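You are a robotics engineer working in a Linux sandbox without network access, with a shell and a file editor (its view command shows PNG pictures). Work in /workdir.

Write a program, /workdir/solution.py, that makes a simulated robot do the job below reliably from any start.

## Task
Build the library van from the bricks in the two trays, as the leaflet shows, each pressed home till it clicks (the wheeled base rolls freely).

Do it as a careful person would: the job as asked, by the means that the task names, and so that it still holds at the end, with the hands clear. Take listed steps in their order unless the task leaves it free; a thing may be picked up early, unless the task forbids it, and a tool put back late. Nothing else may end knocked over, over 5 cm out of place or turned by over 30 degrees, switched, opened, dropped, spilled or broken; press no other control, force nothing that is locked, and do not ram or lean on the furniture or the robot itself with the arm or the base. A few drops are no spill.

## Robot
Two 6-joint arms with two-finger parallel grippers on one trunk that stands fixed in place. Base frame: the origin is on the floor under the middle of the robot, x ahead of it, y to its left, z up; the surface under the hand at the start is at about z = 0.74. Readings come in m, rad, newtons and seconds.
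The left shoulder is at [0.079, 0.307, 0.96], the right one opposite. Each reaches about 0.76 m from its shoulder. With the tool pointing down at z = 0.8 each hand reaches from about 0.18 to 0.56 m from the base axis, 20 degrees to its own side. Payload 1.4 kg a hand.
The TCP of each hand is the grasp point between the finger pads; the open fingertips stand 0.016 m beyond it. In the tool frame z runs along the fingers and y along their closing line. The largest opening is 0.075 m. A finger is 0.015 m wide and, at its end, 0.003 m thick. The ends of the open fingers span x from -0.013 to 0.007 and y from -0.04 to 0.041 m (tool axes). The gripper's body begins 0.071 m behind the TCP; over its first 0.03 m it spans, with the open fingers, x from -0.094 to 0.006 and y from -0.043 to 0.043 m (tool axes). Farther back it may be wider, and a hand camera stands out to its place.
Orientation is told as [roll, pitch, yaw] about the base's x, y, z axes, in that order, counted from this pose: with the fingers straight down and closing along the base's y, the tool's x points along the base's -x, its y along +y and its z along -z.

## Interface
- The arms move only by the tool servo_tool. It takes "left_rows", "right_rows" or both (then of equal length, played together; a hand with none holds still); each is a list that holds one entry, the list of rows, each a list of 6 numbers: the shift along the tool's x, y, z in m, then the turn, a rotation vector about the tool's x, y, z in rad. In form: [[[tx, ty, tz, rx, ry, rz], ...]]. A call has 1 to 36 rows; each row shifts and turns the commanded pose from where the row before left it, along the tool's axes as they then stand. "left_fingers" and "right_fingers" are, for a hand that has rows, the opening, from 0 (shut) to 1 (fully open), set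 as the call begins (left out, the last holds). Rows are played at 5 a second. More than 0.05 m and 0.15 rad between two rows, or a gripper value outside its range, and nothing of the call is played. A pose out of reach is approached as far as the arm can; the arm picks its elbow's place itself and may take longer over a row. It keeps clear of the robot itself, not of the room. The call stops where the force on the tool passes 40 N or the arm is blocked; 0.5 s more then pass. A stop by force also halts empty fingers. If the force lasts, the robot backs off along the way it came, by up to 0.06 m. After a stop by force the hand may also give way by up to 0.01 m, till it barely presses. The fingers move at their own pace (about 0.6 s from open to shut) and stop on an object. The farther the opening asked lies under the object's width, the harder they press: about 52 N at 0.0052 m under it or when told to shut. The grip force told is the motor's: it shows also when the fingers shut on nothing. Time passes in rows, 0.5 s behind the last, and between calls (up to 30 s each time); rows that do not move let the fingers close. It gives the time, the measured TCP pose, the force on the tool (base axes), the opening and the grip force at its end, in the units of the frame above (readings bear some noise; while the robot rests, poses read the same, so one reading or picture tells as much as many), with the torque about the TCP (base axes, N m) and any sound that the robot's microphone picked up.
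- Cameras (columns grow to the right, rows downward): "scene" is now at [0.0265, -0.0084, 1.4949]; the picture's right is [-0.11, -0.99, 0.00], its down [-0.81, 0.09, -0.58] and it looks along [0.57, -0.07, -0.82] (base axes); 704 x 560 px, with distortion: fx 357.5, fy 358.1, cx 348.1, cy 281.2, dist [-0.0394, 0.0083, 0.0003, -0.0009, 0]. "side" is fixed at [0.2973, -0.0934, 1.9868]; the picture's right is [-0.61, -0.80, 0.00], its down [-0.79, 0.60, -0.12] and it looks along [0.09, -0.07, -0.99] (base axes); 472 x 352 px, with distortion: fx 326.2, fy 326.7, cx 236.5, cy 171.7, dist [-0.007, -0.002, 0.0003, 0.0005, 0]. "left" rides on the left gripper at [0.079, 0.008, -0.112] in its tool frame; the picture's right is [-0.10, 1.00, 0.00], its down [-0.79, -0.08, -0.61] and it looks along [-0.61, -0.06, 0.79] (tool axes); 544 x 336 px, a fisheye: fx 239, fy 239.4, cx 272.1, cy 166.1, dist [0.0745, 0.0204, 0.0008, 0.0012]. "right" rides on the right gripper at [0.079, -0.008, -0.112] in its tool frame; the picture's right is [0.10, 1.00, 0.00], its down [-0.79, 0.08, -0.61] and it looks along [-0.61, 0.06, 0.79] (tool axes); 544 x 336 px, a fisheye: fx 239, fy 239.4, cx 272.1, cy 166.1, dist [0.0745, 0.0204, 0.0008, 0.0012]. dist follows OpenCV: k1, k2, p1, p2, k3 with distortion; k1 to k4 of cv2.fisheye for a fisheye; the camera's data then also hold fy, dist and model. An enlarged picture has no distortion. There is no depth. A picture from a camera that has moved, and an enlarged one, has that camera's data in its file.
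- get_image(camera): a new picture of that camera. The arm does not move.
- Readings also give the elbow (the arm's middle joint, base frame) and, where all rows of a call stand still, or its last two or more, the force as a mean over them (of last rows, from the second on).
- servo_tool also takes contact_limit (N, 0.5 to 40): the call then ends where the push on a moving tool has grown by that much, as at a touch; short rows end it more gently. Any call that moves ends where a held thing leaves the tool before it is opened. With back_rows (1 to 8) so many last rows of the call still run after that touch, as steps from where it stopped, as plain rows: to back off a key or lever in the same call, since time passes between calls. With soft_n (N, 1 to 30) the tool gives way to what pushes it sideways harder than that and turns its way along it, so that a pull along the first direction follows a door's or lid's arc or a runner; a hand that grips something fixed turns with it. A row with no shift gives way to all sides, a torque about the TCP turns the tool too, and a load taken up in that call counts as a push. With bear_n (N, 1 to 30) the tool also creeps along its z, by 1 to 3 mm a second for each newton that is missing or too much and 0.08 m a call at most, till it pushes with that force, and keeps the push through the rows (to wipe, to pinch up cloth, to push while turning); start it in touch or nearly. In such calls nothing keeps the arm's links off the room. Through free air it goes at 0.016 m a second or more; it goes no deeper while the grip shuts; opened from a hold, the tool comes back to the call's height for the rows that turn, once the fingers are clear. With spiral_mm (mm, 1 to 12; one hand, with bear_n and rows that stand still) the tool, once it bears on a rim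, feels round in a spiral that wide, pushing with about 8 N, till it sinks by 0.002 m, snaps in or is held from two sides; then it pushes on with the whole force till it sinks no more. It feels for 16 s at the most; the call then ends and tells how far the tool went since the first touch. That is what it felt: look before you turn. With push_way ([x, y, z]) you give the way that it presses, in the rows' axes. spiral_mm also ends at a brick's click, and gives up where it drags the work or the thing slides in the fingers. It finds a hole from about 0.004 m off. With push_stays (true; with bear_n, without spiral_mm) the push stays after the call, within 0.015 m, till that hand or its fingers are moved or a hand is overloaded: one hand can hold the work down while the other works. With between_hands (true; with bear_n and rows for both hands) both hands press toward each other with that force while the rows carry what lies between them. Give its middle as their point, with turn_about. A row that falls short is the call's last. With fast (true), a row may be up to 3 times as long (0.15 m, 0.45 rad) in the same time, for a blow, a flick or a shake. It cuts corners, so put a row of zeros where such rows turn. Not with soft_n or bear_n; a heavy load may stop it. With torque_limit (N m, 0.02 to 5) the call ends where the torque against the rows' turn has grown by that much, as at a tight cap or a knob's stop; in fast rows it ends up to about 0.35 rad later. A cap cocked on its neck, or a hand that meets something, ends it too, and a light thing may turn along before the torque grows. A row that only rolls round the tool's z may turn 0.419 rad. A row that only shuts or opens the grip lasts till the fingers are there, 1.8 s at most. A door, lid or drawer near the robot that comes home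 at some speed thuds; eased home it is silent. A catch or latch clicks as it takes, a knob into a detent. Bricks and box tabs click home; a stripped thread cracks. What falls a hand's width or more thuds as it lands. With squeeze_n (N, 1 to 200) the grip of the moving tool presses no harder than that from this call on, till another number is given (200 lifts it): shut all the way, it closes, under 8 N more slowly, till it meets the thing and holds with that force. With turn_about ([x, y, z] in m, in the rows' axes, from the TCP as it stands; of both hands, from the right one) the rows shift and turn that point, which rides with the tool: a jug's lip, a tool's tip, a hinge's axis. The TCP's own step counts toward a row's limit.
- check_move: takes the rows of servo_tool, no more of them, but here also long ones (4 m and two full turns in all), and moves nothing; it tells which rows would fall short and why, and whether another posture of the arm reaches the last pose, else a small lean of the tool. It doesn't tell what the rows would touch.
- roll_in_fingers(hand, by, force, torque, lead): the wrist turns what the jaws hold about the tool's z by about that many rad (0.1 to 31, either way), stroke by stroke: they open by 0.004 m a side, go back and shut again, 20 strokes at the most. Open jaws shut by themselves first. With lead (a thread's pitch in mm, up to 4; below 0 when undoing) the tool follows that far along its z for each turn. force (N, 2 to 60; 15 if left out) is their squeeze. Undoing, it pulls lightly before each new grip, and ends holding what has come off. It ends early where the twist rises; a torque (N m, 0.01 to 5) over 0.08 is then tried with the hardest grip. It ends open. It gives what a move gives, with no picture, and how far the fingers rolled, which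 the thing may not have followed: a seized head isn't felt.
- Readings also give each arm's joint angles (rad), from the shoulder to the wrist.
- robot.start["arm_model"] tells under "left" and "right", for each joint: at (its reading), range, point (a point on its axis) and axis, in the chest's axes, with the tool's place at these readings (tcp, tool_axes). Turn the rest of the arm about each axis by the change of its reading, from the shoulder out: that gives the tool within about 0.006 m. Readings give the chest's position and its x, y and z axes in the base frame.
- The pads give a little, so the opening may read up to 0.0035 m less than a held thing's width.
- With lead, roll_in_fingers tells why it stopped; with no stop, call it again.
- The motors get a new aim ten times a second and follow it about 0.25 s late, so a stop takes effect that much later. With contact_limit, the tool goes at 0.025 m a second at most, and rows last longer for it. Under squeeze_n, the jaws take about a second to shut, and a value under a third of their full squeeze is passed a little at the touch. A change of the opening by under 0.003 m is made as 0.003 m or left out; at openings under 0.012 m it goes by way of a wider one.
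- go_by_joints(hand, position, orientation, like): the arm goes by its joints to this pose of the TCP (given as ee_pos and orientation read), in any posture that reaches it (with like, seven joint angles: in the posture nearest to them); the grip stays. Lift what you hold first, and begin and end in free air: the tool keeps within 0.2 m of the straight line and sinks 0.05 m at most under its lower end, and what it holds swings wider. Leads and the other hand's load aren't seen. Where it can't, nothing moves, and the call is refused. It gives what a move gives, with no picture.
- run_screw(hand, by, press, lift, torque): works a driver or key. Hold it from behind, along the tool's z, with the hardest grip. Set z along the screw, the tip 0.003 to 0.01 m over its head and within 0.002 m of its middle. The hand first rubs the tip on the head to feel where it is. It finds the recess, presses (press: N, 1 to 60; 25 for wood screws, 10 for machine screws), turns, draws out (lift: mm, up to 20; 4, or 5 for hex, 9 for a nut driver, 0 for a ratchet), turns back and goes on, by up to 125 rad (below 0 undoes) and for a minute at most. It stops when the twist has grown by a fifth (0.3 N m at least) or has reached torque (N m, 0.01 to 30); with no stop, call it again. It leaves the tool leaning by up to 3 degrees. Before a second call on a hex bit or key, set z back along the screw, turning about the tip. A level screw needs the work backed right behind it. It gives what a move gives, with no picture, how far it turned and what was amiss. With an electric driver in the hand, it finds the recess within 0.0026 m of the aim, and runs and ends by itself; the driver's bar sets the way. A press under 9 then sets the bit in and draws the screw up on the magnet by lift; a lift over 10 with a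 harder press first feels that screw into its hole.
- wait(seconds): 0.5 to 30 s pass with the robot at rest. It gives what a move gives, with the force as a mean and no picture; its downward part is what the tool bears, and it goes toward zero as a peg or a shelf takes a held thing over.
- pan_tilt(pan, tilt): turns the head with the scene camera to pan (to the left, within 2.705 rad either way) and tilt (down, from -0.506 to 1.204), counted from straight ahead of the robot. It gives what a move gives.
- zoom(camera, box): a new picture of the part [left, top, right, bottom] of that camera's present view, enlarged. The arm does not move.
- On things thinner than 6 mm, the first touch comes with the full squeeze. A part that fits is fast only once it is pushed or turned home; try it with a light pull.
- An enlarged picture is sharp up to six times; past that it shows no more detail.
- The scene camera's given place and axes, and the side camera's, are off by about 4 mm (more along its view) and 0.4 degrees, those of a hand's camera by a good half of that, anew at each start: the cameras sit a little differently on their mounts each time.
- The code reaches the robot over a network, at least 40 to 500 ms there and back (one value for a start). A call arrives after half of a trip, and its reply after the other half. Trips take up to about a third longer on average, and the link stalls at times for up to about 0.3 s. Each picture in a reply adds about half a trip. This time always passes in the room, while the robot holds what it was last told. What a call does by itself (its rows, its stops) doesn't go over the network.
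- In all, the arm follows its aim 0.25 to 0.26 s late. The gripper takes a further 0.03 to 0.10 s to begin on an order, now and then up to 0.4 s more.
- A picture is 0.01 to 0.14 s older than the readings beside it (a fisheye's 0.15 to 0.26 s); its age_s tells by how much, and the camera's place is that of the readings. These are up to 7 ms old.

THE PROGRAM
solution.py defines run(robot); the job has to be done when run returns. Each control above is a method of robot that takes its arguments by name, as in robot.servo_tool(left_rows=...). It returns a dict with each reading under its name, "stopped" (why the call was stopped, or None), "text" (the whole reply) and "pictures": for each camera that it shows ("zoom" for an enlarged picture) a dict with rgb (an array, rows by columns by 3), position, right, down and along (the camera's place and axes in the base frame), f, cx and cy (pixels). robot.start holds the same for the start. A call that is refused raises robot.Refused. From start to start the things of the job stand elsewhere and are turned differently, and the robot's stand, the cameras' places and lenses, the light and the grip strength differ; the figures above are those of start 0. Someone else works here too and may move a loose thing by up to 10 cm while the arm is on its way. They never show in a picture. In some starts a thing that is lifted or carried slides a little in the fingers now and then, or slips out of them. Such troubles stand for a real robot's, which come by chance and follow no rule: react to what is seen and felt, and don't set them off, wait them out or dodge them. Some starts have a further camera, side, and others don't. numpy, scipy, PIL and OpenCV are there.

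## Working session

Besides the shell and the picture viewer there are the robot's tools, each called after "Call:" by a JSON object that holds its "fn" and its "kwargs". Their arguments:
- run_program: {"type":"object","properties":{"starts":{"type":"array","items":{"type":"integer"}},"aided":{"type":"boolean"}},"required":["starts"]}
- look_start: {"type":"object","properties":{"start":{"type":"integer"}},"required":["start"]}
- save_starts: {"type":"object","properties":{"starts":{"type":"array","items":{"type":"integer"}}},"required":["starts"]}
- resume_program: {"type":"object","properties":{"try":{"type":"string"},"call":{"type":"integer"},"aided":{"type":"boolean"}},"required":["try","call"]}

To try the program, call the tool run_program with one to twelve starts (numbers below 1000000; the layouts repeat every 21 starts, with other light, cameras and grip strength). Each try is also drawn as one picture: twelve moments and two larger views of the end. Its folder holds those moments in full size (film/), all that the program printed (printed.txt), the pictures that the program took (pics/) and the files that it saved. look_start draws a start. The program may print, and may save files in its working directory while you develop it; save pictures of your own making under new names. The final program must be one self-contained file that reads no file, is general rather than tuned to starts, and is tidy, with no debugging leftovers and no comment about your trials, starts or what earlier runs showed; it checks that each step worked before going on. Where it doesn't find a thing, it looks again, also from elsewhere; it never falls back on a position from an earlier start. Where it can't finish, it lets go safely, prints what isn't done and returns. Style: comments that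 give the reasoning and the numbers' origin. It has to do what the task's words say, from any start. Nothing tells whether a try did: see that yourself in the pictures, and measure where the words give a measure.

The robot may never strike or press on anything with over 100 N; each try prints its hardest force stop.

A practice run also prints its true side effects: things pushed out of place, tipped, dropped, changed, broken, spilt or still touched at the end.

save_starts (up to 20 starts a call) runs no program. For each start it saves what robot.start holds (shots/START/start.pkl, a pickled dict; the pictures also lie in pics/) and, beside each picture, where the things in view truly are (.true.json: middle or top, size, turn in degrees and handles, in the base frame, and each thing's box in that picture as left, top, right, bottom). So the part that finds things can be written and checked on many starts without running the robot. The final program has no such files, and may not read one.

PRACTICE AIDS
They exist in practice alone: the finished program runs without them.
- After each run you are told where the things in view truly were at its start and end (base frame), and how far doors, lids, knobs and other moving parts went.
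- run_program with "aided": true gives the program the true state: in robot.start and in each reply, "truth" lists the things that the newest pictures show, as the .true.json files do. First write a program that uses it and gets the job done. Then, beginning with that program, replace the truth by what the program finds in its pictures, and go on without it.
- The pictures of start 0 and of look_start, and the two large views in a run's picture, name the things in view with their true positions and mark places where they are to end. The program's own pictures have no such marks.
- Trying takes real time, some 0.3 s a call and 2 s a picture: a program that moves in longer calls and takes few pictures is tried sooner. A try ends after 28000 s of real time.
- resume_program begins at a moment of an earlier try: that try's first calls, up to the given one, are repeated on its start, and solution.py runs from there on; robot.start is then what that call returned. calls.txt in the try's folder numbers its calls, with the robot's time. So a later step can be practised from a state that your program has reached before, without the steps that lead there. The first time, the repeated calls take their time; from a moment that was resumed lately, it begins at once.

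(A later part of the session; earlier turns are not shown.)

```bash
cd /workdir && cat dev/lib.py dev/build.py dev/ed.py; for d in runs/0[2-5]*; do [ -d $d/pics ] && [ -f $d/keep.pkl ] && echo -n "$d "; done; echo; cat src/45_hand.py
```

```text
import glob as _g
for _f in sorted(_g.glob('/workdir/src/*.py')): exec(compile(open(_f).read(),_f,'exec'))
np.set_printoptions(precision=3,suppress=True,linewidth=170)
import os as _os
_N=[0];SPY=[None];VERBOSE=[True]
def _ts(T):
    t=twist_of(T);return '['+' '.join('%.1f'%v for v in np.r_[t[:3]*1e3,t[3:]/DEG])+']'
def note(tag,picture=None,shapes=(),screens=None,keep=None,**k):
    n=SPY[0].n if SPY[0] else 0
    if keep is not None:
        with open('keep.pkl','ab') as o: _pk.dump(dict(n=n,tag=tag,keep=keep,k=k,camera=picture.camera,frames=[f for _,f in shapes]),o)
    def f(v):
        if isinstance(v,np.ndarray): return _ts(v) if v.shape==(4,4) else '['+' '.join('%.3g'%x for x in v.ravel())+']'
        return '%.3g'%v if isinstance(v,float) else str(v)
    with open('notes.txt','a') as o: print(n,tag,*[f'{a}={f(v)}' for a,v in k.items()],file=o)
    if picture is not None:
        _os.makedirs('fits',exist_ok=True);im=picture.rgb[:,:,::-1].copy()
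        for i,(shape,frame) in enumerate(shapes):
            e=visible_edges(picture,shape,frame,screens[i] if isinstance(screens,list) else screens)
            for u in picture.project(apply(frame,e[:,:3]))[0]:
                if abs(u).max()<5000: cv2.circle(im,(int(u[0]*16),int(u[1]*16)),12,[(0,0,255),(255,0,255),(255,100,0)][i%3],-1,cv2.LINE_AA,4)
        for c,w in(((255,255,255),3),((0,0,0),1)): cv2.putText(im,f'{n} {tag}',(4,16),0,.55,c,w,cv2.LINE_AA)
        _N[0]+=1;cv2.imwrite(f'fits/{n:04d}.jpg',im,[cv2.IMWRITE_JPEG_QUALITY,80])
import pickle as _pk,time as _time
STOP_AFTER=[99];T0=_time.time()
class Enough(Exception): pass
_SLOTS=[s for st in LEAFLET for s in st]
def checkpoint(job):
    n=SPY[0].n;_os.makedirs('ck',exist_ok=True)
    idx=lambda p: None if p is None else job.parts.index(p)
    S=dict(hands=[{k:v for k,v in h.__dict__.items() if k not in('robot','held','sounds','link')} for h in job.hands],held=[idx(h.held) for h in job.hands],
        parts=job.parts,van=idx(job.van),furniture=job.furniture,mounted=[_SLOTS.index(s) for s in job.mounted],site=job.site,builder=job.builder and job.hands.index(job.builder),n=n,
        rest={k:v for k,v in job.__dict__.items() if k not in('robot','hands','parts','van','furniture','mounted','site','builder','failures')})
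    _pk.dump(S,open(f'ck/{n:04d}.pkl','wb'));note('ck',real=int(_time.time()-T0),cpu=int(_time.process_time()),mounted=len(job.mounted))
    if len(job.mounted)>=STOP_AFTER[0]: raise Enough()
def restore(robot,path,start):
    S=_pk.load(open(path,'rb'));robot.start=_pk.load(open(f'/workdir/shots/{start%21}/start.pkl','rb'))
    job=Job(robot);job.parts=S['parts'];job.van=job.parts[S['van']];job.furniture=S['furniture'];job.mounted=[_SLOTS[i] for i in S['mounted']];job.site=S['site']
    for h,d,i in zip(job.hands,S['hands'],S['held']): d.pop('link',0);h.__dict__.update(d);h.held=None if i is None else job.parts[i]
    for p in job.parts: p.shape=SHAPES[p.kind]
    for s in job.mounted: job.van.shape=job.van.shape.joined(SHAPES[s.kind],s.frame)
    job.builder=None if S['builder'] is None else job.hands[S['builder']];job.__dict__.update(S['rest']);robot.n=S['n']
    if 'checked' not in S['rest']: job.sounds=[];job.checked=len(job.mounted)
    for h in job.hands: h.sounds=job.sounds
    return job
import ast,glob,re,sys
s=''.join(open(f).read() for f in sorted(glob.glob('/workdir/src/*.py')))
tree=ast.parse(s);lines=s.split('\n');drop=set()
isnote=lambda n: isinstance(n,ast.Expr) and isinstance(n.value,ast.Call) and getattr(n.value.func,'id','') in('note','checkpoint')
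for n in ast.walk(tree):
    if isnote(n) or isinstance(n,ast.If) and not n.orelse and all(map(isnote,n.body)): drop|=set(range(n.lineno-1,n.end_lineno))
s='\n'.join(l for i,l in enumerate(lines) if i not in drop)
def sub(a,b):
    global s
    assert s.count(a)==1,(a,s.count(a)); s=s.replace(a,b)
sub('0, 0, self.van is not None, False','0, 0, False, False')
sub('        room, path = max(ways, key=lambda way: way[0])\n        hand.follow(path, fingers)','        hand.follow(max(ways, key=lambda way: way[0])[1], fingers)')
s=open('/workdir/dev/header.txt').read()+s
s=re.sub(r'\n+(# -{70,}\n# .*\n(?:# [^-].*\n)*# -{70,}\n)',r'\n\n\n\1',s)
s=re.sub(r'\n{4,}','\n\n\n',s)
out=sys.argv[1] if len(sys.argv)>1 else '/workdir/solution.py'
open(out,'w').write(s)
tree=ast.parse(s)
for i,l in enumerate(s.split('\n')):
    if len(l)>120 or l!=l.rstrip(): print('long/trailing',i+1,len(l),l.strip()[:60])
# names that are defined but never used
used={n.id for n in ast.walk(tree) if isinstance(n,ast.Name) and isinstance(n.ctx,ast.Load)}|{n.attr for n in ast.walk(tree) if isinstance(n,ast.Attribute) and isinstance(n.ctx,ast.Load)}
for n in ast.walk(tree):
    name=n.name if isinstance(n,(ast.FunctionDef,ast.ClassDef)) else n.attr if isinstance(n,ast.Attribute) and isinstance(n.ctx,ast.Store) else n.id if isinstance(n,ast.Name) and isinstance(n.ctx,ast.Store) else (n.asname or n.name) if isinstance(n,ast.alias) else None
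    if name and name not in used and not name.startswith('_') and name!='run': print('unused',name,getattr(n,'lineno',0))
for f in ast.walk(tree):
    if isinstance(f,ast.FunctionDef):
        ld={n.id for n in ast.walk(f) if isinstance(n,ast.Name) and isinstance(n.ctx,ast.Load)}
        for n in ast.walk(f):
            nm=n.id if isinstance(n,ast.Name) and isinstance(n.ctx,ast.Store) else n.arg if isinstance(n,ast.arg) else None
            if nm and nm not in ld and nm not in('_','self'): print('unused local',f.name,nm,n.lineno)
print(out,len(s.split('\n')),'lines')
def sub(p,*pairs):
    p='/workdir/src/'+p;s=open(p).read()
    for a,b in zip(pairs[::2],pairs[1::2]):
        assert s.count(a)==1,(p,a,s.count(a))
        s=s.replace(a,b)
    open(p,'w').write(s)
def between(p,start,end,new):
    p='/workdir/src/'+p;s=open(p).read()
    assert s.count(start)==1,(p,start,s.count(start))
    i=s.index(start);j=len(s) if end is None else s.index(end,i+1)
    open(p,'w').write(s[:i]+new+s[j:])
runs/045_start143 runs/046_start136 runs/047_start137 runs/048_start143 runs/049_start143 runs/050_start143 runs/051_start143 


class Hand(Arm):
    """An arm with its camera, which teaches it where it truly is.

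    The errors are: offset and gain of each joint's reading, a shift and a turn of
    the whole arm, and a shift and a turn of the tool against the last joint.
    """

    ERROR_SPREAD = np.r_[[0.04] * 6, 0.01, 0.02, 0.02, 0.02, 0.01, 0.005,
                         0.015, 0.008, 0.008, 0.01, 0.02, 0.01, [0.001] * 3, [0.004] * 3]
    USUAL = np.array([0, 0.8, 1.3, 1.0, 1.57, 0])       # where the gains have no effect
    UNEXPLAINED = np.r_[[0.8 * MM] * 3, [0.3 * DEG] * 3]    # what this model leaves over in a look

    def __init__(self, robot, hand, sounds):
        super().__init__(robot, hand, sounds)
        self.lens = robot.start["pictures"][hand]
        self.mount = inverse(self.link.forward(self.joints)) @ camera_pose(self.lens)
        self.sightings = []                 # the last ones of the van and of other parts, 20 of each
        self.set_errors(np.zeros(24))
        self.held = self.hold = None        # the part in the fingers and its pose in the tool's axes
        self.taken_at = None                # the tool's pose when it took that part
        self.hold_score = 0.0               # how well the last picture agreed with the hold

    def set_errors(self, errors):
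        self.errors = errors
        self.offsets, self.gains = errors[:6], errors[6:12]
        self.footing = shift(*self.link.points[0]) @ pose_of(errors[12:18]) @ shift(*-self.link.points[0])
        self.flange = pose_of(errors[18:])

    def true_joints(self, joints):
        return joints + self.offsets + self.gains * (joints - self.USUAL)

    def tool_at(self, joints):
        return self.footing @ self.link.forward(self.true_joints(joints)) @ self.flange

    @property
    def tool(self):
        return self.tool_at(self.joints)

    def joints_for(self, tools):
        """Joint readings that put the tool at this pose, or at each of these."""
        true = self.link.solve(inverse(self.footing) @ tools @ inverse(self.flange))
        return (true - self.offsets + self.gains * self.USUAL) / (1 + self.gains)

    def slack(self, tools):
        return self.link.slack(self.joints_for(tools))

    def learn(self, seen, of_van, expected, vagueness, key):
        """Take in that a thing lying flat near `expected` was seen at `seen`.

        vagueness: how far its x, y and yaw may be from the expected ones.
        Sightings with the same key are of one thing that has not moved.
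        """
        others, alike = ([old for old in self.sightings if old[0] == group] for group in (not of_van, of_van))
        newest = (of_van, self.joints, inverse(self.tool) @ seen, expected, vagueness, key)
        self.sightings = others + alike[-19:] + [newest]
        things = {}
        for *_, vagueness, key in self.sightings:
            things.setdefault(key, (24 + 3 * len(things), vagueness))
        spread = np.concatenate([self.ERROR_SPREAD] + [vagueness for _, vagueness in things.values()])
        values = np.r_[self.errors, np.zeros(3 * len(things))]
        for step in range(3):
            normal, pull = np.diag(spread ** -2.0), -values / spread ** 2
            for _, joints, in_tool, expected, _, key in self.sightings:
                first = things[key][0]
                tool, axes, points = self.link.chain(self.true_joints(joints))
                tool = self.footing @ tool @ self.flange
                found, (x, y, yaw) = tool @ in_tool, values[first:first + 3]
                truth = shift(x, y) @ turned(expected, yaw)
                miss = np.r_[found[:3, 3] - truth[:3, 3], turn_vector(found[:3, :3] @ truth[:3, :3].T)]
                rates = np.zeros((6, len(values)))
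                rates[:, :6] = np.vstack([np.cross(axes, found[:3, 3] - apply(self.footing, points)).T, axes.T])
                rates[:, 6:12] = rates[:, :6] * (joints - self.USUAL)
                for column, frame in ((12, shift(*self.link.points[0])), (18, tool)):
                    rates[:3, column:column + 3] = rates[3:, column + 3:column + 6] = frame[:3, :3]
                    rates[:3, column + 3:column + 6] = np.cross(frame[:3, :3].T, found[:3, 3] - frame[:3, 3]).T
                rates[[0, 1, 5], [first, first + 1, first + 2]] = -1
                weights = self.UNEXPLAINED ** -2.0
                if step:    # a sighting that fits badly counts for less
                    weights = weights / (1 + (miss ** 2 @ weights) / 25)
                normal += rates.T @ (rates * weights[:, None])
                pull -= rates.T @ (weights * miss)
            values = values + np.linalg.solve(normal, pull)
            self.set_errors(values[:24])
        return self.tool @ in_tool

    def command(self, aims, fingers=None):
        super().command(aims, fingers)
        if self.held and self.opening < NOTHING_HELD:
            raise Trouble(f"the {self.held} is not in the fingers")

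    def look(self, points, margin=0.0):
        """An enlarged picture that shows these points with a margin (m) around them."""
        camera = self.tool @ self.mount
        local = apply(inverse(camera), points)
        pixels = lens_pixels(self.lens, local)
        size = np.array(self.lens["rgb"].shape[1::-1])
        # 46 pixels make the sixfold enlargement, past which there is no more detail.
        half = np.ptp(pixels, axis=0).max() / 2 + margin * self.lens["f"] / np.linalg.norm(local.mean(0))
        half = np.clip(half, 46, 120)
        middle = np.clip((pixels.min(0) + pixels.max(0)) / 2, half, size - half)
        box = [int(x) for x in np.r_[middle - half, middle + half]]
        return Picture(self.robot.zoom(camera=self.name, box=box)["pictures"]["zoom"], camera)

    def finger_screens(self):
        return make_fingers(self.opening).solids.moved(self.tool)

    def find_own_fingers(self):
        """Correct the camera's place on its mount by where it sees the open fingers; False if it can't tell.

        The place is least sure along the view, which shows in how far apart the fingers look.
        """
        fingers = make_fingers(self.opening)
        picture = self.look(apply(self.tool, fingers.edges[:, :3]), 5 * MM)
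        sight = unit(apply(self.tool, (0, 0, FINGERTIP)) - picture.eye)
        guesses = search(picture, fingers, [shift(*sight * far * MM) @ self.tool for far in range(-14, 15, 2)],
                         7 * MM, lying=False)
        fit = max((refine(picture, fingers, guess, [5 * MM] * 3 + [0.003] * 3, 1.5 * MM, prior=self.tool)
                   for _, guess in guesses[:5]), key=lambda fit: fit.score)
        note("fingers", hand=self.name, score=fit.score, miss=inverse(self.tool) @ fit.frame, picture=picture,
             shapes=[(fingers, fit.frame)])
        if fit.score > 0.28:    # one finger alone scores about 0.2
            self.mount = inverse(fit.frame) @ picture.camera
        return fit.score > 0.28

    def glide(self, tool, step=0.008, **options):
        """Go there in a straight line, as far as the arm reaches."""
        start = self.tool
        way, rotation = tool[:3, 3] - start[:3, 3], turn_vector(tool[:3, :3] @ start[:3, :3].T)
        count = int(max(np.linalg.norm(way) / step, np.linalg.norm(rotation) / 0.08)) + 2
        path = self.joints_for(np.array([pose(turn(rotation * t) @ start[:3, :3], start[:3, 3] + way * t)
                                         for t in eased(count)]))
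        self.follow(path, **options)

    def poise(self, tool, bound_for, fingers=None):
        """Settle at a pose, each joint coming from the side that it will go on from."""
        goal = self.joints_for(tool)
        if self.link.slack(goal) < 0:
            raise Rethink(f"the {self.name} arm does not reach that far")
        # A joint that has no part in it always comes from the same side, so that its play stays the same.
        ways = np.where(self.joints_for(bound_for) > goal - 0.002, 1, -1)
        self.settle(goal, ways, fingers)

    def touch(self, point, drop):
        """Lower a point that rides on the tool by the shoulder alone, so that it ends with a light push."""
        aim = self.aim.copy()
        lever = -self.link.jacobian(self.true_joints(self.joints), point)[2, SHOULDER]
        aim[SHOULDER] = self.motors[SHOULDER] + drop / lever + self.link.dead_band(self.joints)[SHOULDER] + 0.006
        self.command(list(np.linspace(self.aim, aim, 8)[1:]) + [aim])

    def presses(self, point, forces):
        """Push straight down with that point, by each of these forces in turn."""
        touching = self.aim.copy()
        per_newton = -self.link.jacobian(self.true_joints(self.joints), point)[2] / STIFFNESS
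        for force in forces:
            pushing = touching + force * per_newton
            with contextlib.suppress(Trouble):      # a part that snaps home can jolt the arm into a stop
                self.command(list(np.linspace(self.aim, pushing, 9)[1:]) + [pushing] * 4)
            note("  press", n=force, force=self.force)
            yield force
            if self.stopped:
                return

    def relax(self):
        """Take the push away. The joints spring back as it goes, so this takes two rounds."""
        for share in (0.8, 1):
            self.command(list(np.linspace(self.aim, self.aim + share * (self.motors - self.aim), 5)[1:]))
```

```bash
cd /workdir && cat src/80_mount.py
```

```text
# ---------------------------------------------------------------------------
# Mounting
# ---------------------------------------------------------------------------

HOVER = 4 * MM          # over the studs' tops, while the part is lined up
TOUCH = 3.8 * MM        # a part's height over its seat where it meets the studs
CATCH = 0.4 * MM        # how far off a part may be and still find the studs
CLUTCH = 3.0            # N that it takes for each stud
HARDEST = 33.0          # N; at 40 the arm stops by itself


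class Aim:
    """Where to set a part, given that the pictures may be a little off and where it has missed.

    An outline reads a hair too small, so a part seems farther from the camera
    than it is: too low, and off along the view, which is the tool's x. Parts that sit on
    their studs read 1 mm off that way if they are one stud long, and 0.3 mm if four.
    """

    ERRORS = np.array(list(itertools.product(np.arange(-2.4, 2.41, 0.1) * MM, repeat=2)))

    def __init__(self, kind, view):
        self.view, self.misses = view, []
        self.drift = np.zeros(2)    # how far beyond the foreseen spot the part tends to land
        studs = 2 * SHAPES[kind].high[:2].max() / PITCH
        self.update((0.25 + 0.7 / studs ** 2) * MM)

    def catches(self, spots):
        distance = np.linalg.norm(spots[..., None, :] - self.ERRORS, axis=-1)
        return 1 / (1 + np.exp(np.minimum((distance - CATCH) / (0.07 * MM), 50)))

    def update(self, bias):
        along, across = self.ERRORS @ self.view + bias, self.ERRORS @ (self.view[1], -self.view[0])
        self.weights = (1 + ((along / (0.27 * MM)) ** 2 + (across / (0.15 * MM)) ** 2) / 4) ** -3
        for spot in self.misses:
            self.weights *= 1 - 0.85 * self.catches(spot)
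        chances = [self.catches(spot) @ self.weights for spot in self.ERRORS]
        self.spot, self.best = self.ERRORS[np.argmax(chances)], max(chances)

    def promise(self, spot):
        """The chance at this spot as a share of the best chance."""
        return self.catches(spot) @ self.weights / self.best

    def missed(self, spot, place):
        """Take in that a part which was bound for that spot is seen to stand on its studs at this place.

        It is then 4.05 mm up, so the height that it reads tells how far off it is seen.
        """
        beyond = np.clip(place[:2] - spot, -0.4 * MM, 0.4 * MM)
        self.misses.append(spot + beyond)
        self.drift += 0.6 * beyond
        self.update(np.clip(0.35 * MM + 0.55 * (4.05 * MM - place[2]), 0, 1.25 * MM))

    def met_neighbour(self, spot):
        """A part that touches its neighbour is just past its place."""
        self.update(SIDE_GAP - spot @ self.view)


class Builder(Porter):
    """Sets the parts on the van."""

    def __init__(self, robot):
        super().__init__(robot)
        self.checked = 0    # how many parts were on the van when the sounds were last counted off
        self.loose = 0      # parts that have popped and have not clicked again, though they were pressed
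        self.stuck = None   # the last slot whose part did not come off when it was lifted

    def room_to_mount(self, slot, tool, width):
        """Room for the gripper, with the tool at this pose in the slot's frame."""
        tool = self.van.frame @ slot.frame @ tool
        if self.builder.slack(tool) < 0.08:
            return -1.0
        obstacles = Obstacles(self.van.shape.solids.moved(self.van.frame))
        # A held part reads up to 2 mm low, and tips that open against studs pry the van apart.
        # Beside a plate the tips are level with its seat; it is enough that it gets halfway there.
        lowest = 2 * MM if slot.kind.startswith("plate") else -2 * MM
        return min(obstacles.room(tool @ shift(z=-back), opening)
                   for back in (lowest, 0.015) for opening in (width, min(FULL_OPENING, width + 6 * MM)))

    def grips_to_mount(self, slot):
        """The grips with which a part can go into its slot."""
        grips = []
        for grip in upright_grips(slot.kind):
            room = self.room_to_mount(slot, grip.tool, grip.width)
            if room > 1.2 * MM:
                cost = grip.cost + max(0, 4 - room / MM)
                grips += [Grip(symmetry @ grip.tool, grip.width, cost) for symmetry in symmetries(slot.kind)]
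        return sorted(grips, key=lambda grip: grip.cost)

    def hold_will_do(self, slot, hold):
        """Whether the part can go in as it is held."""
        room = self.room_to_mount(slot, inverse(hold), self.builder.opening + MM)
        return room > 0.5 * MM and -hold[2, 2] > math.cos(8 * DEG)

    def merit(self, slot, hold):
        """Room counts first, up to 4 mm; then the joints' slack."""
        room = self.room_to_mount(slot, inverse(hold), self.builder.opening + MM)
        return min(room / MM, 4) + self.builder.slack(self.van.frame @ slot.frame @ inverse(hold))

    def free_side(self, slot):
        """The way (slot's axes) that leads away from the part's neighbours; nil if it has none."""
        neighbours = self.van.shape.bodies.moved(inverse(slot.frame))
        points = box_points(SHAPES[slot.kind].box.hulls[0], 4 * MM)
        points = points[points[:, 2] > 2 * MM]
        ways = np.array([(x, y, 0) for x in (-1, 0, 1) for y in (-1, 0, 1)])
        blocked = np.array([neighbours.distance(points + 1.5 * MM * way).min() < 0 for way in ways])
        return unit(-ways[blocked].sum(0))

    def measure(self, slot):
        """The held part's pose in its slot's frame, from one picture that shows both."""
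        hand, van, shape = self.builder, self.van, SHAPES[slot.kind]
        around = apply(van.frame @ slot.frame, box_corners((-0.03, -0.03, 0), (0.03, 0.03, 0)))
        picture = hand.look(np.vstack([apply(hand.tool @ hand.hold, shape.corners), around]), 4 * MM)
        fingers = hand.finger_screens()
        screens = fingers + van.shape.bodies.moved(shift(z=-2 * MM) @ van.frame)
        part = refine(picture, shape, hand.tool @ hand.hold, [0.002] * 3 + [0.008] * 3, 1.2 * MM, screens)
        if part.score < 0.7 * hand.hold_score:      # it may have slid in the fingers
            part = max(part, self.fit_held(hand, picture, screens), key=lambda fit: fit.score)
        screens = fingers + shape.solids.moved(part.frame)
        level = flat(*van.frame[:3, 3], yaw_of(van.frame))
        spread = [0.004] * 3 + [0.008, 0.008, 0.03]
        # A stud's inner rim can be taken for its outer one, and a press bends the arm by
        # some millimetres, so the fit starts from several places.
        guesses = [van.frame] + [part.frame @ shift(z=-height) @ inverse(slot.frame) for height in (0, TOUCH)]
        guesses += [match for _, match in search(
            picture, van.shape, [shift(z=z * MM) @ van.frame for z in (-1.5, 0, 1.5)], 6 * MM, screens, 0.6 * MM)]
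        fit = max((refine(picture, van.shape, guess, spread, 1.5 * MM, screens, level) for guess in guesses),
                  key=lambda fit: fit.score)
        fit = refine(picture, van.shape, fit.frame, spread, 0.8 * MM, screens, level)
        seen = inverse(fit.frame @ slot.frame) @ part.frame
        note("measure", seen=seen, scores=np.array([part.score, fit.score]), van=inverse(van.frame) @ fit.frame,
             force=hand.force, picture=picture, shapes=[(shape, part.frame), (van.shape, fit.frame)],
             screens=[fingers, screens], keep=(slot.kind, len(self.mounted), slot.frame, hand.tool, hand.opening))
        if part.score < 0.18 or fit.score < 0.12:
            raise Trouble(f"the {hand.held} or the van is not where it was")
        hand.hold, hand.hold_score = inverse(hand.tool) @ part.frame, part.score
        van.frame, van.seen_as = fit.frame, None
        return seen

    def rates(self, slot, joints):
        """How each joint shifts and turns the held part, in the slot's axes."""
        hand, axes = self.builder, (self.van.frame @ slot.frame)[:3, :3]
        rates = hand.link.jacobian(hand.true_joints(joints), hand.hold[:3, 3])
        return np.vstack([axes.T @ rates[:3], axes.T @ rates[3:]])

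    def come_down(self, slot, away):
        """Bring the part to just over its slot, with the wrist drawn back from the neighbours.

        Gives the ways in which the wrist's joints are to come on from there.
        """
        hand, van = self.builder, self.van
        lean = spin(*np.cross((0, 0, 1), away) * 0.3 * DEG)     # its top must not meet a neighbour first
        height = van.shape.high[2] - slot.frame[2, 3] + 9 * MM
        for attempt in range(4):
            landing = hand.joints_for(van.frame @ slot.frame @ shift(z=TOUCH) @ lean @ inverse(hand.hold))
            rates, ways = self.rates(slot, landing), np.zeros(6)
            ways[WRIST] = np.where(away @ rates[:3, WRIST] > 0, -1, 1)
            goal = landing - ways * RUN_UP
            goal[SHOULDER] += (HOVER + STUD_HEIGHT - TOUCH) / rates[2, SHOULDER]
            low = hand.tool_at(goal)
            high = shift(z=max(height - HOVER - STUD_HEIGHT, 0.012)) @ low
            if attempt and np.linalg.norm((hand.tool - high)[:2, 3]) < (1 + 0.5 * attempt) * MM:
                break
            hand.poise(high, low)
            self.measure(slot)
        hand.glide(shift(z=low[2, 3] - hand.tool[2, 3]) @ hand.tool, step=0.005)
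        return ways

    def line_up(self, slot, ways, aim, away):
        """Shift the part with the wrist until the shoulder alone would set it on its studs.

        The wrist's joints are the finest, as they are nearest. Each stops up to half
        a millimetre off by chance, so those that are off go back and come again.
        Gives the spot where it will land and its height, or None if it has to come down anew.
        """
        hand, gaps = self.builder, []
        lever = np.linalg.norm(SHAPES[slot.kind].high[:2] - PITCH / 2 + SIDE_GAP)    # of its farthest studs
        for attempt in range(25):
            seen, rates = twist_of(self.measure(slot)), self.rates(slot, hand.joints)
            drop = rates[:, SHOULDER] / rates[2, SHOULDER]
            landing, rates = seen - drop * (seen[2] - TOUCH), rates - np.outer(drop, rates[2])
            landing[:2] += aim.drift
            # If it comes no nearer to a neighbour on the camera's side, it is pushing the van along.
            gaps = gaps[-2:] + [(aim.spot - landing[:2]) @ aim.view]
            if away[:2] @ aim.view < -0.5 and len(gaps) == 3 and min(gaps) > 0.4 * MM > np.ptp(gaps):
                note("NEIGHBOUR", gaps=np.array(gaps) * 1e3)
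                aim.met_neighbour(landing[:2])
            miss, askew = landing - np.r_[aim.spot, 0, 0, 0, 0], abs(landing[5]) * lever > (0.16 + 0.005 * attempt) * MM
            note("  land at", at=pose_of(landing), promise=float(aim.promise(landing[:2])))
            if not askew and aim.promise(landing[:2]) > 0.85 - 0.015 * attempt:
                return landing[:2], seen[2]
            moving, wanted = (WRIST, [0, 1, 5]) if askew else (WRIST[:2], [0, 1])
            change = np.zeros(6)
            change[moving] = -np.linalg.solve(rates[np.ix_(wanted, moving)], miss[wanted])
            if (np.linalg.norm((landing + rates @ change)[3:5]) > 1.5 * DEG
                    or not 1.2 * MM < seen[2] - STUD_HEIGHT < 3 * HOVER):
                return None
            shifts = np.abs(change) * np.linalg.norm(rates[:2], axis=0)
            again = (ways != 0) if askew else shifts >= min(0.15 * MM, shifts.max())
            hand.settle(hand.joints + change, ways * again)
        return None

    def sink(self, slot, height):
        """Set the held part down and press. Gives the place where it stays if it misses its studs, else None.

        A part that has found them yields to about 2.4 mm over its seat and then
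        drops; one that has missed them stays at about 4 mm. Small parts can read
        up to 2 mm low, so only the drop counts while there is force to spare.
        """
        hand, studs = self.builder, studs_under(slot)
        forces = sorted({min((CLUTCH * len(studs) + 3) * more, HARDEST) for more in (1, 1.5, 2.2)})
        hand.touch(hand.hold[:3, 3], height - 3 * MM)
        for force in hand.presses(hand.hold[:3, 3], forces):
            seen = self.pose_on(slot)
            if seen[2, 3] < 1.2 * MM or apply(seen, studs)[:, 2].min() > 3.3 * MM or self.unlatched() < 0:
                break
        hand.relax()
        # The arm has sprung back, so the van's place is read anew, which also gives a second opinion.
        down = self.pose_on(slot)[2, 3] < 3.3 * MM and seen[2, 3] < (2.8 if force == HARDEST else 1.5) * MM
        clicked = self.unlatched() + self.loose < 0     # and that can have been no other part
        return None if down or clicked else seen[:3, 3]

    def pose_on(self, slot):
        """Of a part on its slot. One that can't be made out counts as down, as lifting it might lift the van."""
        try:
            return self.measure(slot)
        except Trouble:
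            return np.eye(4)

    def height_over(self, slot):
        return (inverse(self.van.frame @ slot.frame) @ self.builder.tool @ self.builder.hold)[2, 3]

    def lift_off(self, slot):
        """Raise the held part clear of the studs. If the van comes along, set both back and give False."""
        hand, start, before = self.builder, self.builder.tool[2, 3], self.height_over(slot)
        with contextlib.suppress(Trouble):      # a part that can't be made out may hang on the van, too
            for _ in range(3):                  # after a press, the shoulder does not always come at once
                lift = np.eye(6)[SHOULDER] * (HOVER + MM) / self.rates(slot, hand.joints)[2, SHOULDER]
                hand.follow(joint_path(hand.joints, hand.joints + lift))
                if self.measure(slot)[2, 3] > max(before + 2 * MM, TOUCH - MM):
                    return True
                if hand.tool[2, 3] > start + HOVER:
                    self.stuck = slot
                    break
        note("STUCK")
        hand.touch(hand.hold[:3, 3], hand.tool[2, 3] - start)
        hand.relax()
        return False

    def comes_free(self, slot):
        return self.height_over(slot) > TOUCH + 1.5 * MM or self.lift_off(slot)

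    def pressing_places(self, slot):
        """How the fingertips can press on a part's free studs: the tool's pose in the van's frame,
        the opening, and the tool's point that pushes.

        First over the middle of the studs that hold the part, then toward their corners.
        A push behind the rear axle would tip the van up and shoot it forward. There one
        tip pushes, and the other waits a millimetre over the studs three rows ahead.
        """
        hand, van, high, places = self.builder, self.van, SHAPES[slot.kind].high, []
        obstacles = Obstacles(van.shape.solids)
        studs = apply(inverse(slot.frame), van.shape.studs) + (0, 0, STUD_HEIGHT)
        studs = studs[np.abs(studs[:, 2] - high[2]) < MM]
        own = studs[(np.abs(studs) < high + MM).all(1)]
        middles = sorted({tuple(((a + b) / 2).round(4)) for a in own for b in own})
        stances = np.array([(-0.5, 0.5), (0, 0), (0, 3), (-3, 0)]) * PITCH      # of the two tips
        for middle, yaw, stance in itertools.product(middles, range(0, 360, 90), stances):
            axes, aside = pose(pointing(yaw * DEG), middle), stance.mean()
            # A tip lies across one stud, or bridges the gap between two.
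            tips = [apply(inverse(axes), studs)[:, :2] - (0, y) for y in stance]
            tips = [near[(np.abs(near) < (9 * MM, MM)).all(1), 0] for near in tips]
            between_axles = np.abs(apply(slot.frame @ axes, [(0, y, 0) for y in stance])[:, 0]) < AXLE - 5 * MM
            if not between_axles.any() or not all(len(near) and abs(near.mean()) < MM for near in tips):
                continue
            tool = slot.frame @ axes @ spin(x=-1.2 * DEG * np.sign(aside)) @ shift(y=aside, z=-FINGERTIP)
            opening = max(0, np.ptp(stance) - FINGER[0, 1])
            if hand.slack(van.frame @ tool) > 0.08 and obstacles.room(tool @ shift(z=-3 * MM), opening, 0) > 2 * MM:
                roll = abs(hand.joints_for(van.frame @ tool)[5] - hand.joints[5])
                places.append((np.array(middle[:2]), (roll + (opening == 0)) * MM + abs(aside),
                               tool, opening, (0, -aside, FINGERTIP)))
        holding = studs_under(slot)[:, :2]
        targets = [holding.mean(0)] + [0.4 * holding.mean(0) + 0.6 * holding[(holding @ way).argmax()]
                                       for way in ((1, 0.9), (-1, -0.9), (1, -0.9), (-1, 0.9))]
        chosen = [np.argmin([np.linalg.norm(middle - target) + cost for middle, cost, *_ in places])
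                  for target in targets if places]
        return [places[index][2:] for index in dict.fromkeys(chosen)]

    def unlatched(self):
        """How many clicks are still to come."""
        return len(self.mounted) - self.checked + self.sounds.count("pop") - self.sounds.count("click")

    def press_on(self, slot, tool, opening, point):
        """Press with the fingertips, harder and harder until nothing is left unlatched."""
        hand, van = self.builder, self.van
        note("FINISH", slot=str(slot), at=inverse(slot.frame) @ tool, opening=opening)
        hover = van.shape.high[2] + 9 * MM + FINGERTIP - tool[2, 3]     # sideways only over all that is built
        clear = shift(z=-hover - 0.013)
        self.travel(hand, hand.joints_for(van.frame @ tool @ clear), opening)
        for attempt in range(7):
            self.locate(hand, van, 6 * MM)
            miss = (inverse(van.frame @ tool) @ hand.tool)[:3, 3]
            note("  over", miss=miss * 1e3)
            if attempt and np.abs(miss[:2]).max() < (1.2 + 0.4 * attempt) * MM:
                break
            hand.poise(van.frame @ tool @ shift(z=-hover), van.frame @ tool)
        else:
            raise Trouble(f"the fingertips do not get over the {slot}")
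        hand.glide(van.frame @ tool, step=0.004, free=False)
        hand.touch(point, 0)
        # Behind the axle the wrist also has to keep the van from rolling out from under it.
        hardest = HARDEST if abs(apply(tool, point)[0]) < AXLE - 5 * MM else 24
        least = min(CLUTCH * len(studs_under(slot)) + 3, hardest - 4)
        for force in hand.presses(point, (least, (least + hardest) / 2, hardest)):
            in_the_air = hand.force[2] < 0.5 * force - 4 and not hand.stopped
            if self.unlatched() <= 0 or in_the_air:
                break
        hand.relax()
        hand.glide((van.frame @ tool if in_the_air else hand.tool) @ clear)
        van.seen_as = None
        if in_the_air:
            raise Trouble(f"the fingertips did not bear on the {slot}")

    def latch(self):
        """Press on the parts that may be unlatched, the newest first, until each has clicked.

        A part that is held is mostly a little tilted and goes down without
        latching. Under the fingertips it is free to lie flat. After a pop any part
        may be the loose one. But two parts that latch at once sound as one click,
        so once a click has followed, two presses that bring no other clear a part.
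        """
        for attempt, index in itertools.product(range(5), reversed(range(len(self.mounted)))):
            suspect = index >= self.checked or "pop" in (self.sounds if attempt < 2 else self.sounds[-1:])
            if suspect and self.unlatched() > 0:
                for place in self.pressing_places(self.mounted[index])[attempt:attempt + 1]:
                    self.press_on(self.mounted[index], *place)
        note("LATCHED", left=self.unlatched())
        if self.checked < len(self.mounted) and "click" not in self.sounds and self.mounted[-1] != self.stuck:
            # The newest part has not clicked at all, so it only lies there and has to go on anew.
            slot = self.mounted.pop()
            self.parts.append(Part(slot.colour, slot.kind, self.van.frame @ slot.frame @ shift(z=TOUCH)))
            self.van.shape = SHAPES["base"]
            for slot in self.mounted:
                self.van.shape = self.van.shape.joined(SHAPES[slot.kind], slot.frame)
        if self.unlatched() < 0 or self.sounds[-1:] != ["click"]:
            self.loose = max(0, self.loose + self.unlatched())
        self.checked = len(self.mounted)
        self.sounds.clear()

    def seat(self, slot):
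        """Line the held part up and press, over and over until its studs hold it."""
        hand, van = self.builder, self.van
        away, aim, ways = self.free_side(slot), Aim(slot.kind, unit(hand.hold[0, :2])), None
        for _ in range(14):
            if ways is None:
                if not self.hold_will_do(slot, hand.hold):
                    raise Trouble(f"the {hand.held} has slid too far in the fingers")
                ways = self.come_down(slot, away)
            lined_up = self.line_up(slot, ways, aim, away)
            if lined_up is None:
                if not self.comes_free(slot):
                    return
                hand.glide(shift(z=van.shape.high[2] - slot.frame[2, 3] + 3 * MM) @ hand.tool)
                ways = None
            else:
                spot, height = lined_up
                place = self.sink(slot, height)
                if place is None or not self.lift_off(slot):
                    return
                note("MISSED", spot=spot * 1e3)
                aim.missed(spot, place)
            self.locate(hand, van, 6 * MM)      # it may have rolled
        raise Trouble(f"the {hand.held} does not find its studs")

    def mount(self, slot):
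        hand, van, part = self.builder, self.van, self.builder.held
        note("MOUNT", slot=str(slot))
        above = van.frame @ slot.frame @ shift(z=van.shape.high[2] - slot.frame[2, 3] + 0.025)
        self.travel(hand, hand.joints_for(above @ inverse(hand.hold)))
        self.check_hold(hand)
        self.locate(hand, van, 0.012)
        try:
            self.seat(slot)
        except Trouble:     # the part is then set aside, so it must not hang on the van
            if hand.opening < NOTHING_HELD or self.comes_free(slot):
                raise
        note("SEATED")
        self.parts.remove(part)
        self.mounted.append(slot)
        van.shape = van.shape.joined(part.shape, slot.frame)
        self.let_go(hand, hand.opening + 8 * MM)
        self.locate(hand, van, 8 * MM)
        self.latch()

    def advance(self, slot, parts):
        """One move toward having the slot filled with one of these parts."""
        hand, grips = self.builder, self.grips_to_mount(slot)
        if not grips:
            raise Trouble(f"the place of the {slot} is out of reach")
        for part in parts:
            if part.rest:
                return self.turn_over(part)
        ways = [(*way, part) for part in parts
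                for way in itertools.islice(self.ways_to_take(part, [hand], grips, self.obstacles(part)), 4)]
        if not ways:
            part = min(parts, key=lambda part: self.nearest_hand(part).link.reach(part.middle))
            return self.bring(part, lambda obstacles: self.places_for_builder(part, grips, obstacles), grips)
        _, _, grip, part = min(ways, key=lambda way: way[0])
        self.pick(hand, part, grip)
        # The part's frame is turned to suit the slot, as far as that leaves the part as it is.
        holds = [hold for hold in hand.hold @ symmetries(slot.kind) if self.hold_will_do(slot, hold)]
        if not holds:
            return self.set_aside(hand, grips)
        hand.hold = max(holds, key=lambda hold: self.merit(slot, hold))
        return self.mount(slot)
```

```bash
cd /workdir && cat runs/053_start158/pics/372_zoom.json; echo; cat runs/053_start158/pics/000_left.json; echo; sed -n 1,200p src/35_survey.py
```

```text
{"position": [0.4424, -0.1348, 0.9042], "right": [-0.8449, -0.534, -0.033], "down": [-0.4435, 0.6645, 0.6014], "along": [-0.2992, 0.5226, -0.7983], "f": 711.7, "cx": 266.9, "cy": 406.6, "age_s": 0.224}
{"position": [0.2242, 0.3979, 1.0838], "right": [0.0891, 0.996, 0.005], "down": [0.8002, -0.0746, 0.595], "along": [0.593, -0.049, -0.8037], "f": 239.0, "cx": 272.1, "cy": 166.1, "fy": 239.4, "dist": [0.0745, 0.0204, 0.0008, 0.0012], "model": "fisheye", "age_s": 0.2}

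# ---------------------------------------------------------------------------
# Finding the things on the table with the scene camera
# ---------------------------------------------------------------------------

TABLE = 0.74                        # height of the table, as the task gives it
TRAY_FLOOR, TRAY_RIM_TOP, TRAY_RIM = 6 * MM, 13 * MM, 6 * MM

# Range of hue (degrees) of each plastic with the table as grey, and its least saturation.
HUES = {"red": (-20, 13, 0.5), "orange": (13, 32, 0.5), "yellow": (32, 60, 0.5), "green": (85, 157, 0.3),
        "teal": (157, 197, 0.35), "blue": (197, 243, 0.4), "purple": (243, 300, 0.3)}
WOOD_SATURATION = 0.7   # the trays' rims have the hue of the warm ones, but stay under this


def lens_pixels(data, local):
    """Where points, in the camera's axes, fall in its plain (distorted) picture."""
    local = np.asarray(local, float)
    off_axis = np.hypot(local[..., 0], local[..., 1]) + 1e-9
    if data["model"] == "fisheye":
        radius, terms = np.arctan2(off_axis, local[..., 2]), data["dist"]
    else:
        radius, terms = off_axis / local[..., 2], data["dist"][:2]
    radius = radius * (1 + sum(k * radius ** (2 * i + 2) for i, k in enumerate(terms)))
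    return local[..., :2] * (radius / off_axis)[..., None] * (data["f"], data["fy"]) + (data["cx"], data["cy"])


def stitch(tiles, points):
    """Enlarged pictures of one camera at rest, blended into one picture that just holds these points."""
    f = float(np.median([tile["f"] for tile in tiles]))
    corners = np.array([(-tile["cx"] / tile["f"], -tile["cy"] / tile["f"]) for tile in tiles]) * f
    local = apply(inverse(camera_pose(tiles[0])), points)
    pixels = f * local[:, :2] / local[:, 2:]
    origin, size = pixels.min(0), tuple(int(n) for n in np.ptp(pixels, axis=0))
    total, weight = np.zeros(size[::-1] + (3,), np.float32), np.zeros(size[::-1], np.float32)
    for tile, corner in zip(tiles, corners):
        place = np.c_[np.eye(2) * f / tile["f"], corner - origin]
        inward = [np.minimum(np.arange(n), np.arange(n)[::-1]) for n in tile["rgb"].shape[:2]]
        share = cv2.warpAffine(np.minimum.outer(*inward).astype(np.float32), place, size)
        total += share[..., None] * cv2.warpAffine(tile["rgb"].astype(np.float32), place, size,
                                                   flags=cv2.INTER_CUBIC, borderMode=cv2.BORDER_REPLICATE)
        weight += share
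    rgb = (total / (weight[..., None] + 1e-6)).clip(0, 255).astype(np.uint8)
    return dict(tiles[0], rgb=rgb, f=f, cx=-origin[0], cy=-origin[1])


def disc(diameter):
    return cv2.getStructuringElement(cv2.MORPH_ELLIPSE, (int(diameter) | 1,) * 2)


def morph(mask, operation, diameter):
    return cv2.morphologyEx(mask.astype(np.uint8), operation, disc(diameter)) > 0


def table_grey(colours):
    """The table's colour among colours from the table and the trays: their less red half."""
    colours = colours.reshape(-1, 3)
    redness = colours[:, 0] / (colours.sum(1) + 1)
    return np.median(colours[redness <= np.median(redness)], 0)


def hue_saturation_value(image, grey):
    return cv2.split(cv2.cvtColor(image / np.float32(grey), cv2.COLOR_RGB2HSV))


def hue_gap(hue, other):
    return np.abs((hue - other + 180) % 360 - 180)


def colour_mask(colour, hue, saturation, value, lenient=False):
    """Where a picture has that colour; if lenient, also in shade, under glare or with the tray mirrored in it."""
    if colour == "white":
        return (value > 0.4) & (saturation < 0.35) if lenient else (value > 0.6) & (saturation < 0.28)
    low, high, least = HUES[colour]
    return ((hue_gap(hue, (low + high) / 2) < (high - low) / 2 + 5 * lenient)
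            & (saturation > least * (0.6 if lenient else 1)) & (value > 0.2))


class Furniture:
    """The table's front edge, the trays and the leaflet, from a plain scene picture."""

    STEP = 2 * MM

    def __init__(self, data):
        xs, ys = np.arange(0.14, 0.92, self.STEP), np.arange(-0.85, 0.85, self.STEP)
        self.origin = np.array([xs[0], ys[0]])
        x, y = np.meshgrid(xs, ys, indexing="ij")

        def from_above(height):
            local = apply(inverse(camera_pose(data)), np.dstack([x, y, np.full_like(x, height)]))
            return cv2.remap(cv2.GaussianBlur(data["rgb"].astype(np.float32), (0, 0), 0.7),
                             lens_pixels(data, local).astype(np.float32), None, cv2.INTER_LINEAR)

        view = from_above(TABLE)
        grey = table_grey(view[(x > 0.32) & (x < 0.66) & (np.abs(y) < 0.45)])
        hue, saturation, value = hue_saturation_value(view, grey)
        # The floor and the table's edge band are wood: walk from the robot until the wood ends.
        wood = (saturation > 0.25) | (value < 0.5)
        self.front = float(xs[np.argmax(wood[:, np.abs(ys) < 0.3].mean(1) < 0.35)])

        # The table's sides are the two edges, about 1.2 m apart, that run all the way back from there.
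        step = np.abs(np.roll(view, 2, 1) - np.roll(view, -2, 1)).max(2)[(xs > self.front + 0.01) & (xs < 0.8)]
        lines = np.sqrt(np.percentile(step, 30, axis=0)) * (np.abs(ys) < 0.83)
        pairs = np.add.outer(lines, lines) * (np.abs(ys - ys[:, None] - 1.2) < 0.03)
        self.sides = ys[list(np.unravel_index(pairs.argmax(), pairs.shape))]

        # The leaflet is the one wide thing behind the parts that is brighter than the table.
        paper = morph((value > 1.08 * np.median(value[(x > 0.6) & (np.abs(y) < 0.4) & (x < 0.7)]))
                      & (x > 0.6) & (np.abs(y) < 0.42) & (saturation < 0.25) & (hue_gap(hue, 350) > 25),
                      cv2.MORPH_CLOSE, 5)
        self.leaflet = self.near_edge(paper, value)

        hue, saturation, value = hue_saturation_value(from_above(TABLE + TRAY_RIM_TOP), grey)
        tray = ((hue_gap(hue, 350) < 25) & (saturation > 0.08) | (hue_gap(hue, 30) < 20) & (saturation > 0.25))
        tray = morph(tray & self.on_table(x, y, 0.01) & (x > self.front + 0.02), cv2.MORPH_CLOSE, 3)
        self.trays = [self.rectangle_in(tray & (side * y > -0.05)) for side in (1, -1)]
        self.trays = [tray for tray in self.trays if tray is not None]
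        self.rims = Solids([hull for tray in self.trays for hull in self.rims_of(*tray)])
        self.solids = self.rims
        if self.leaflet is not None:
            self.solids += Solids([[(x + back, y, TABLE + z) for x, y in self.leaflet
                                    for back, z in ((0, -0.02), (0.05, 0.3), (0.15, 0.3), (0.15, -0.02))]])

    def largest(self, mask, narrowest):
        """Outline points (base frame) of the largest patch, without holes and narrow outgrowths."""
        filled = np.zeros(mask.shape, np.uint8)
        cv2.drawContours(filled, cv2.findContours(mask.astype(np.uint8), cv2.RETR_EXTERNAL,
                                                  cv2.CHAIN_APPROX_NONE)[0], -1, 1, -1)
        outlines = cv2.findContours(morph(filled, cv2.MORPH_OPEN, narrowest / self.STEP).astype(np.uint8),
                                    cv2.RETR_EXTERNAL, cv2.CHAIN_APPROX_NONE)[0]
        if not outlines:
            return None
        return max(outlines, key=cv2.contourArea)[:, 0, ::-1] * self.STEP + self.origin

    def near_edge(self, mask, value):
        """The two ends of the leaflet's foot: a line through the mask's near side, as far as an edge runs there."""
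        outline = self.largest(mask, 0.05)
        if outline is None:
            return None
        ys = np.linspace(outline[:, 1].min() + 0.06, outline[:, 1].max() - 0.06, 15)
        xs = np.array([outline[np.abs(outline[:, 1] - y) < 2 * self.STEP, 0].min() for y in ys])
        slope = np.median((xs[7:] - xs[:-7]) / (ys[7:] - ys[:-7]))
        crossing, middle = np.median(xs - slope * ys), ys.mean()
        ys = middle + np.arange(-0.36, 0.36, self.STEP)
        cells = np.rint((np.c_[crossing + slope * ys, ys] - self.origin) / self.STEP).astype(int)
        across = value[np.clip(cells[:, :1] + np.arange(-5, 6), 0, len(value) - 1), cells[:, 1:]]
        edge = morph(np.ptp(across, axis=1)[None] > 0.06, cv2.MORPH_CLOSE, 7)[0] | (np.abs(ys - middle) < 0.07)
        run = np.cumsum(~edge)
        ends = ys[run == run[len(ys) // 2]][[0, -1]]
        return np.c_[crossing + slope * ends, ends]

    def rectangle_in(self, mask):
        """Pose and half sizes of a tray. Medians of its sides ignore bricks that touch it."""
        outline = self.largest(mask, 0.06)
        if outline is None:
            return None
        middle = (outline.min(0) + outline.max(0)) / 2

        def sides(yaw):
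            local = (outline - middle) @ turn((0, 0, yaw))[:2, :2]
            axis = np.abs(local / np.abs(local).max(0)).argmax(1)
            groups = [local[(axis == a) & (sign * local[:, a] > 0), a] for a in (0, 1) for sign in (-1, 1)]
            places = np.array([np.median(group) for group in groups])
            return sum(np.minimum(np.abs(g - p), 4 * MM).sum() for g, p in zip(groups, places)), places

        yaw = min(np.arange(-45, 45, 0.5) * DEG, key=lambda yaw: sides(yaw)[0])
        places = sides(yaw)[1].reshape(2, 2)
        return flat(*middle, TABLE, yaw) @ shift(*places.mean(1)), np.ptp(places, axis=1) / 2 + self.STEP / 2

    @staticmethod
    def rims_of(frame, half):
        x, y = half
        rims = (((-x, -y), (TRAY_RIM - x, y)), ((x - TRAY_RIM, -y), (x, y)),
                ((-x, -y), (x, TRAY_RIM - y)), ((-x, y - TRAY_RIM), (x, y)))
        return [apply(frame, box_corners((*low, -0.02), (*high, TRAY_RIM_TOP))) for low, high in rims]

    def level(self, point):
        """Height of what lies under this point: the table or a tray's floor."""
        inside = any((np.abs(apply(inverse(frame), np.r_[point[:2], TABLE])[:2]) < half).all()
                     for frame, half in self.trays)
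        return TABLE + inside * TRAY_FLOOR

    def on_table(self, x, y, margin):
        return (x > self.front + margin) & (x < 0.8) & (y > self.sides[0] + margin) & (y < self.sides[1] - margin)

    def work_space(self):
        """Corners of the space over the table in which the parts lie."""
        return box_corners((self.front - 0.02, self.sides[0] - 0.02, TABLE), (0.76, self.sides[1] + 0.02, TABLE + 0.05))

    def on_leaflet(self, x, y):
        """Mask of the points of the table that lie behind the leaflet's foot."""
        if self.leaflet is None:
            return np.zeros(np.shape(x), bool)
        (x0, y0), (x1, y1) = self.leaflet
        return (x > np.interp(y, (y0, y1), (x0, x1)) - 6 * MM) & (y > y0 - 0.01) & (y < y1 + 0.01)

    def settled(self, shape, frame):
        return shape.settled(self.level(apply(frame, shape.middle)), frame)


def silhouette(picture, solids, grow=0):
```

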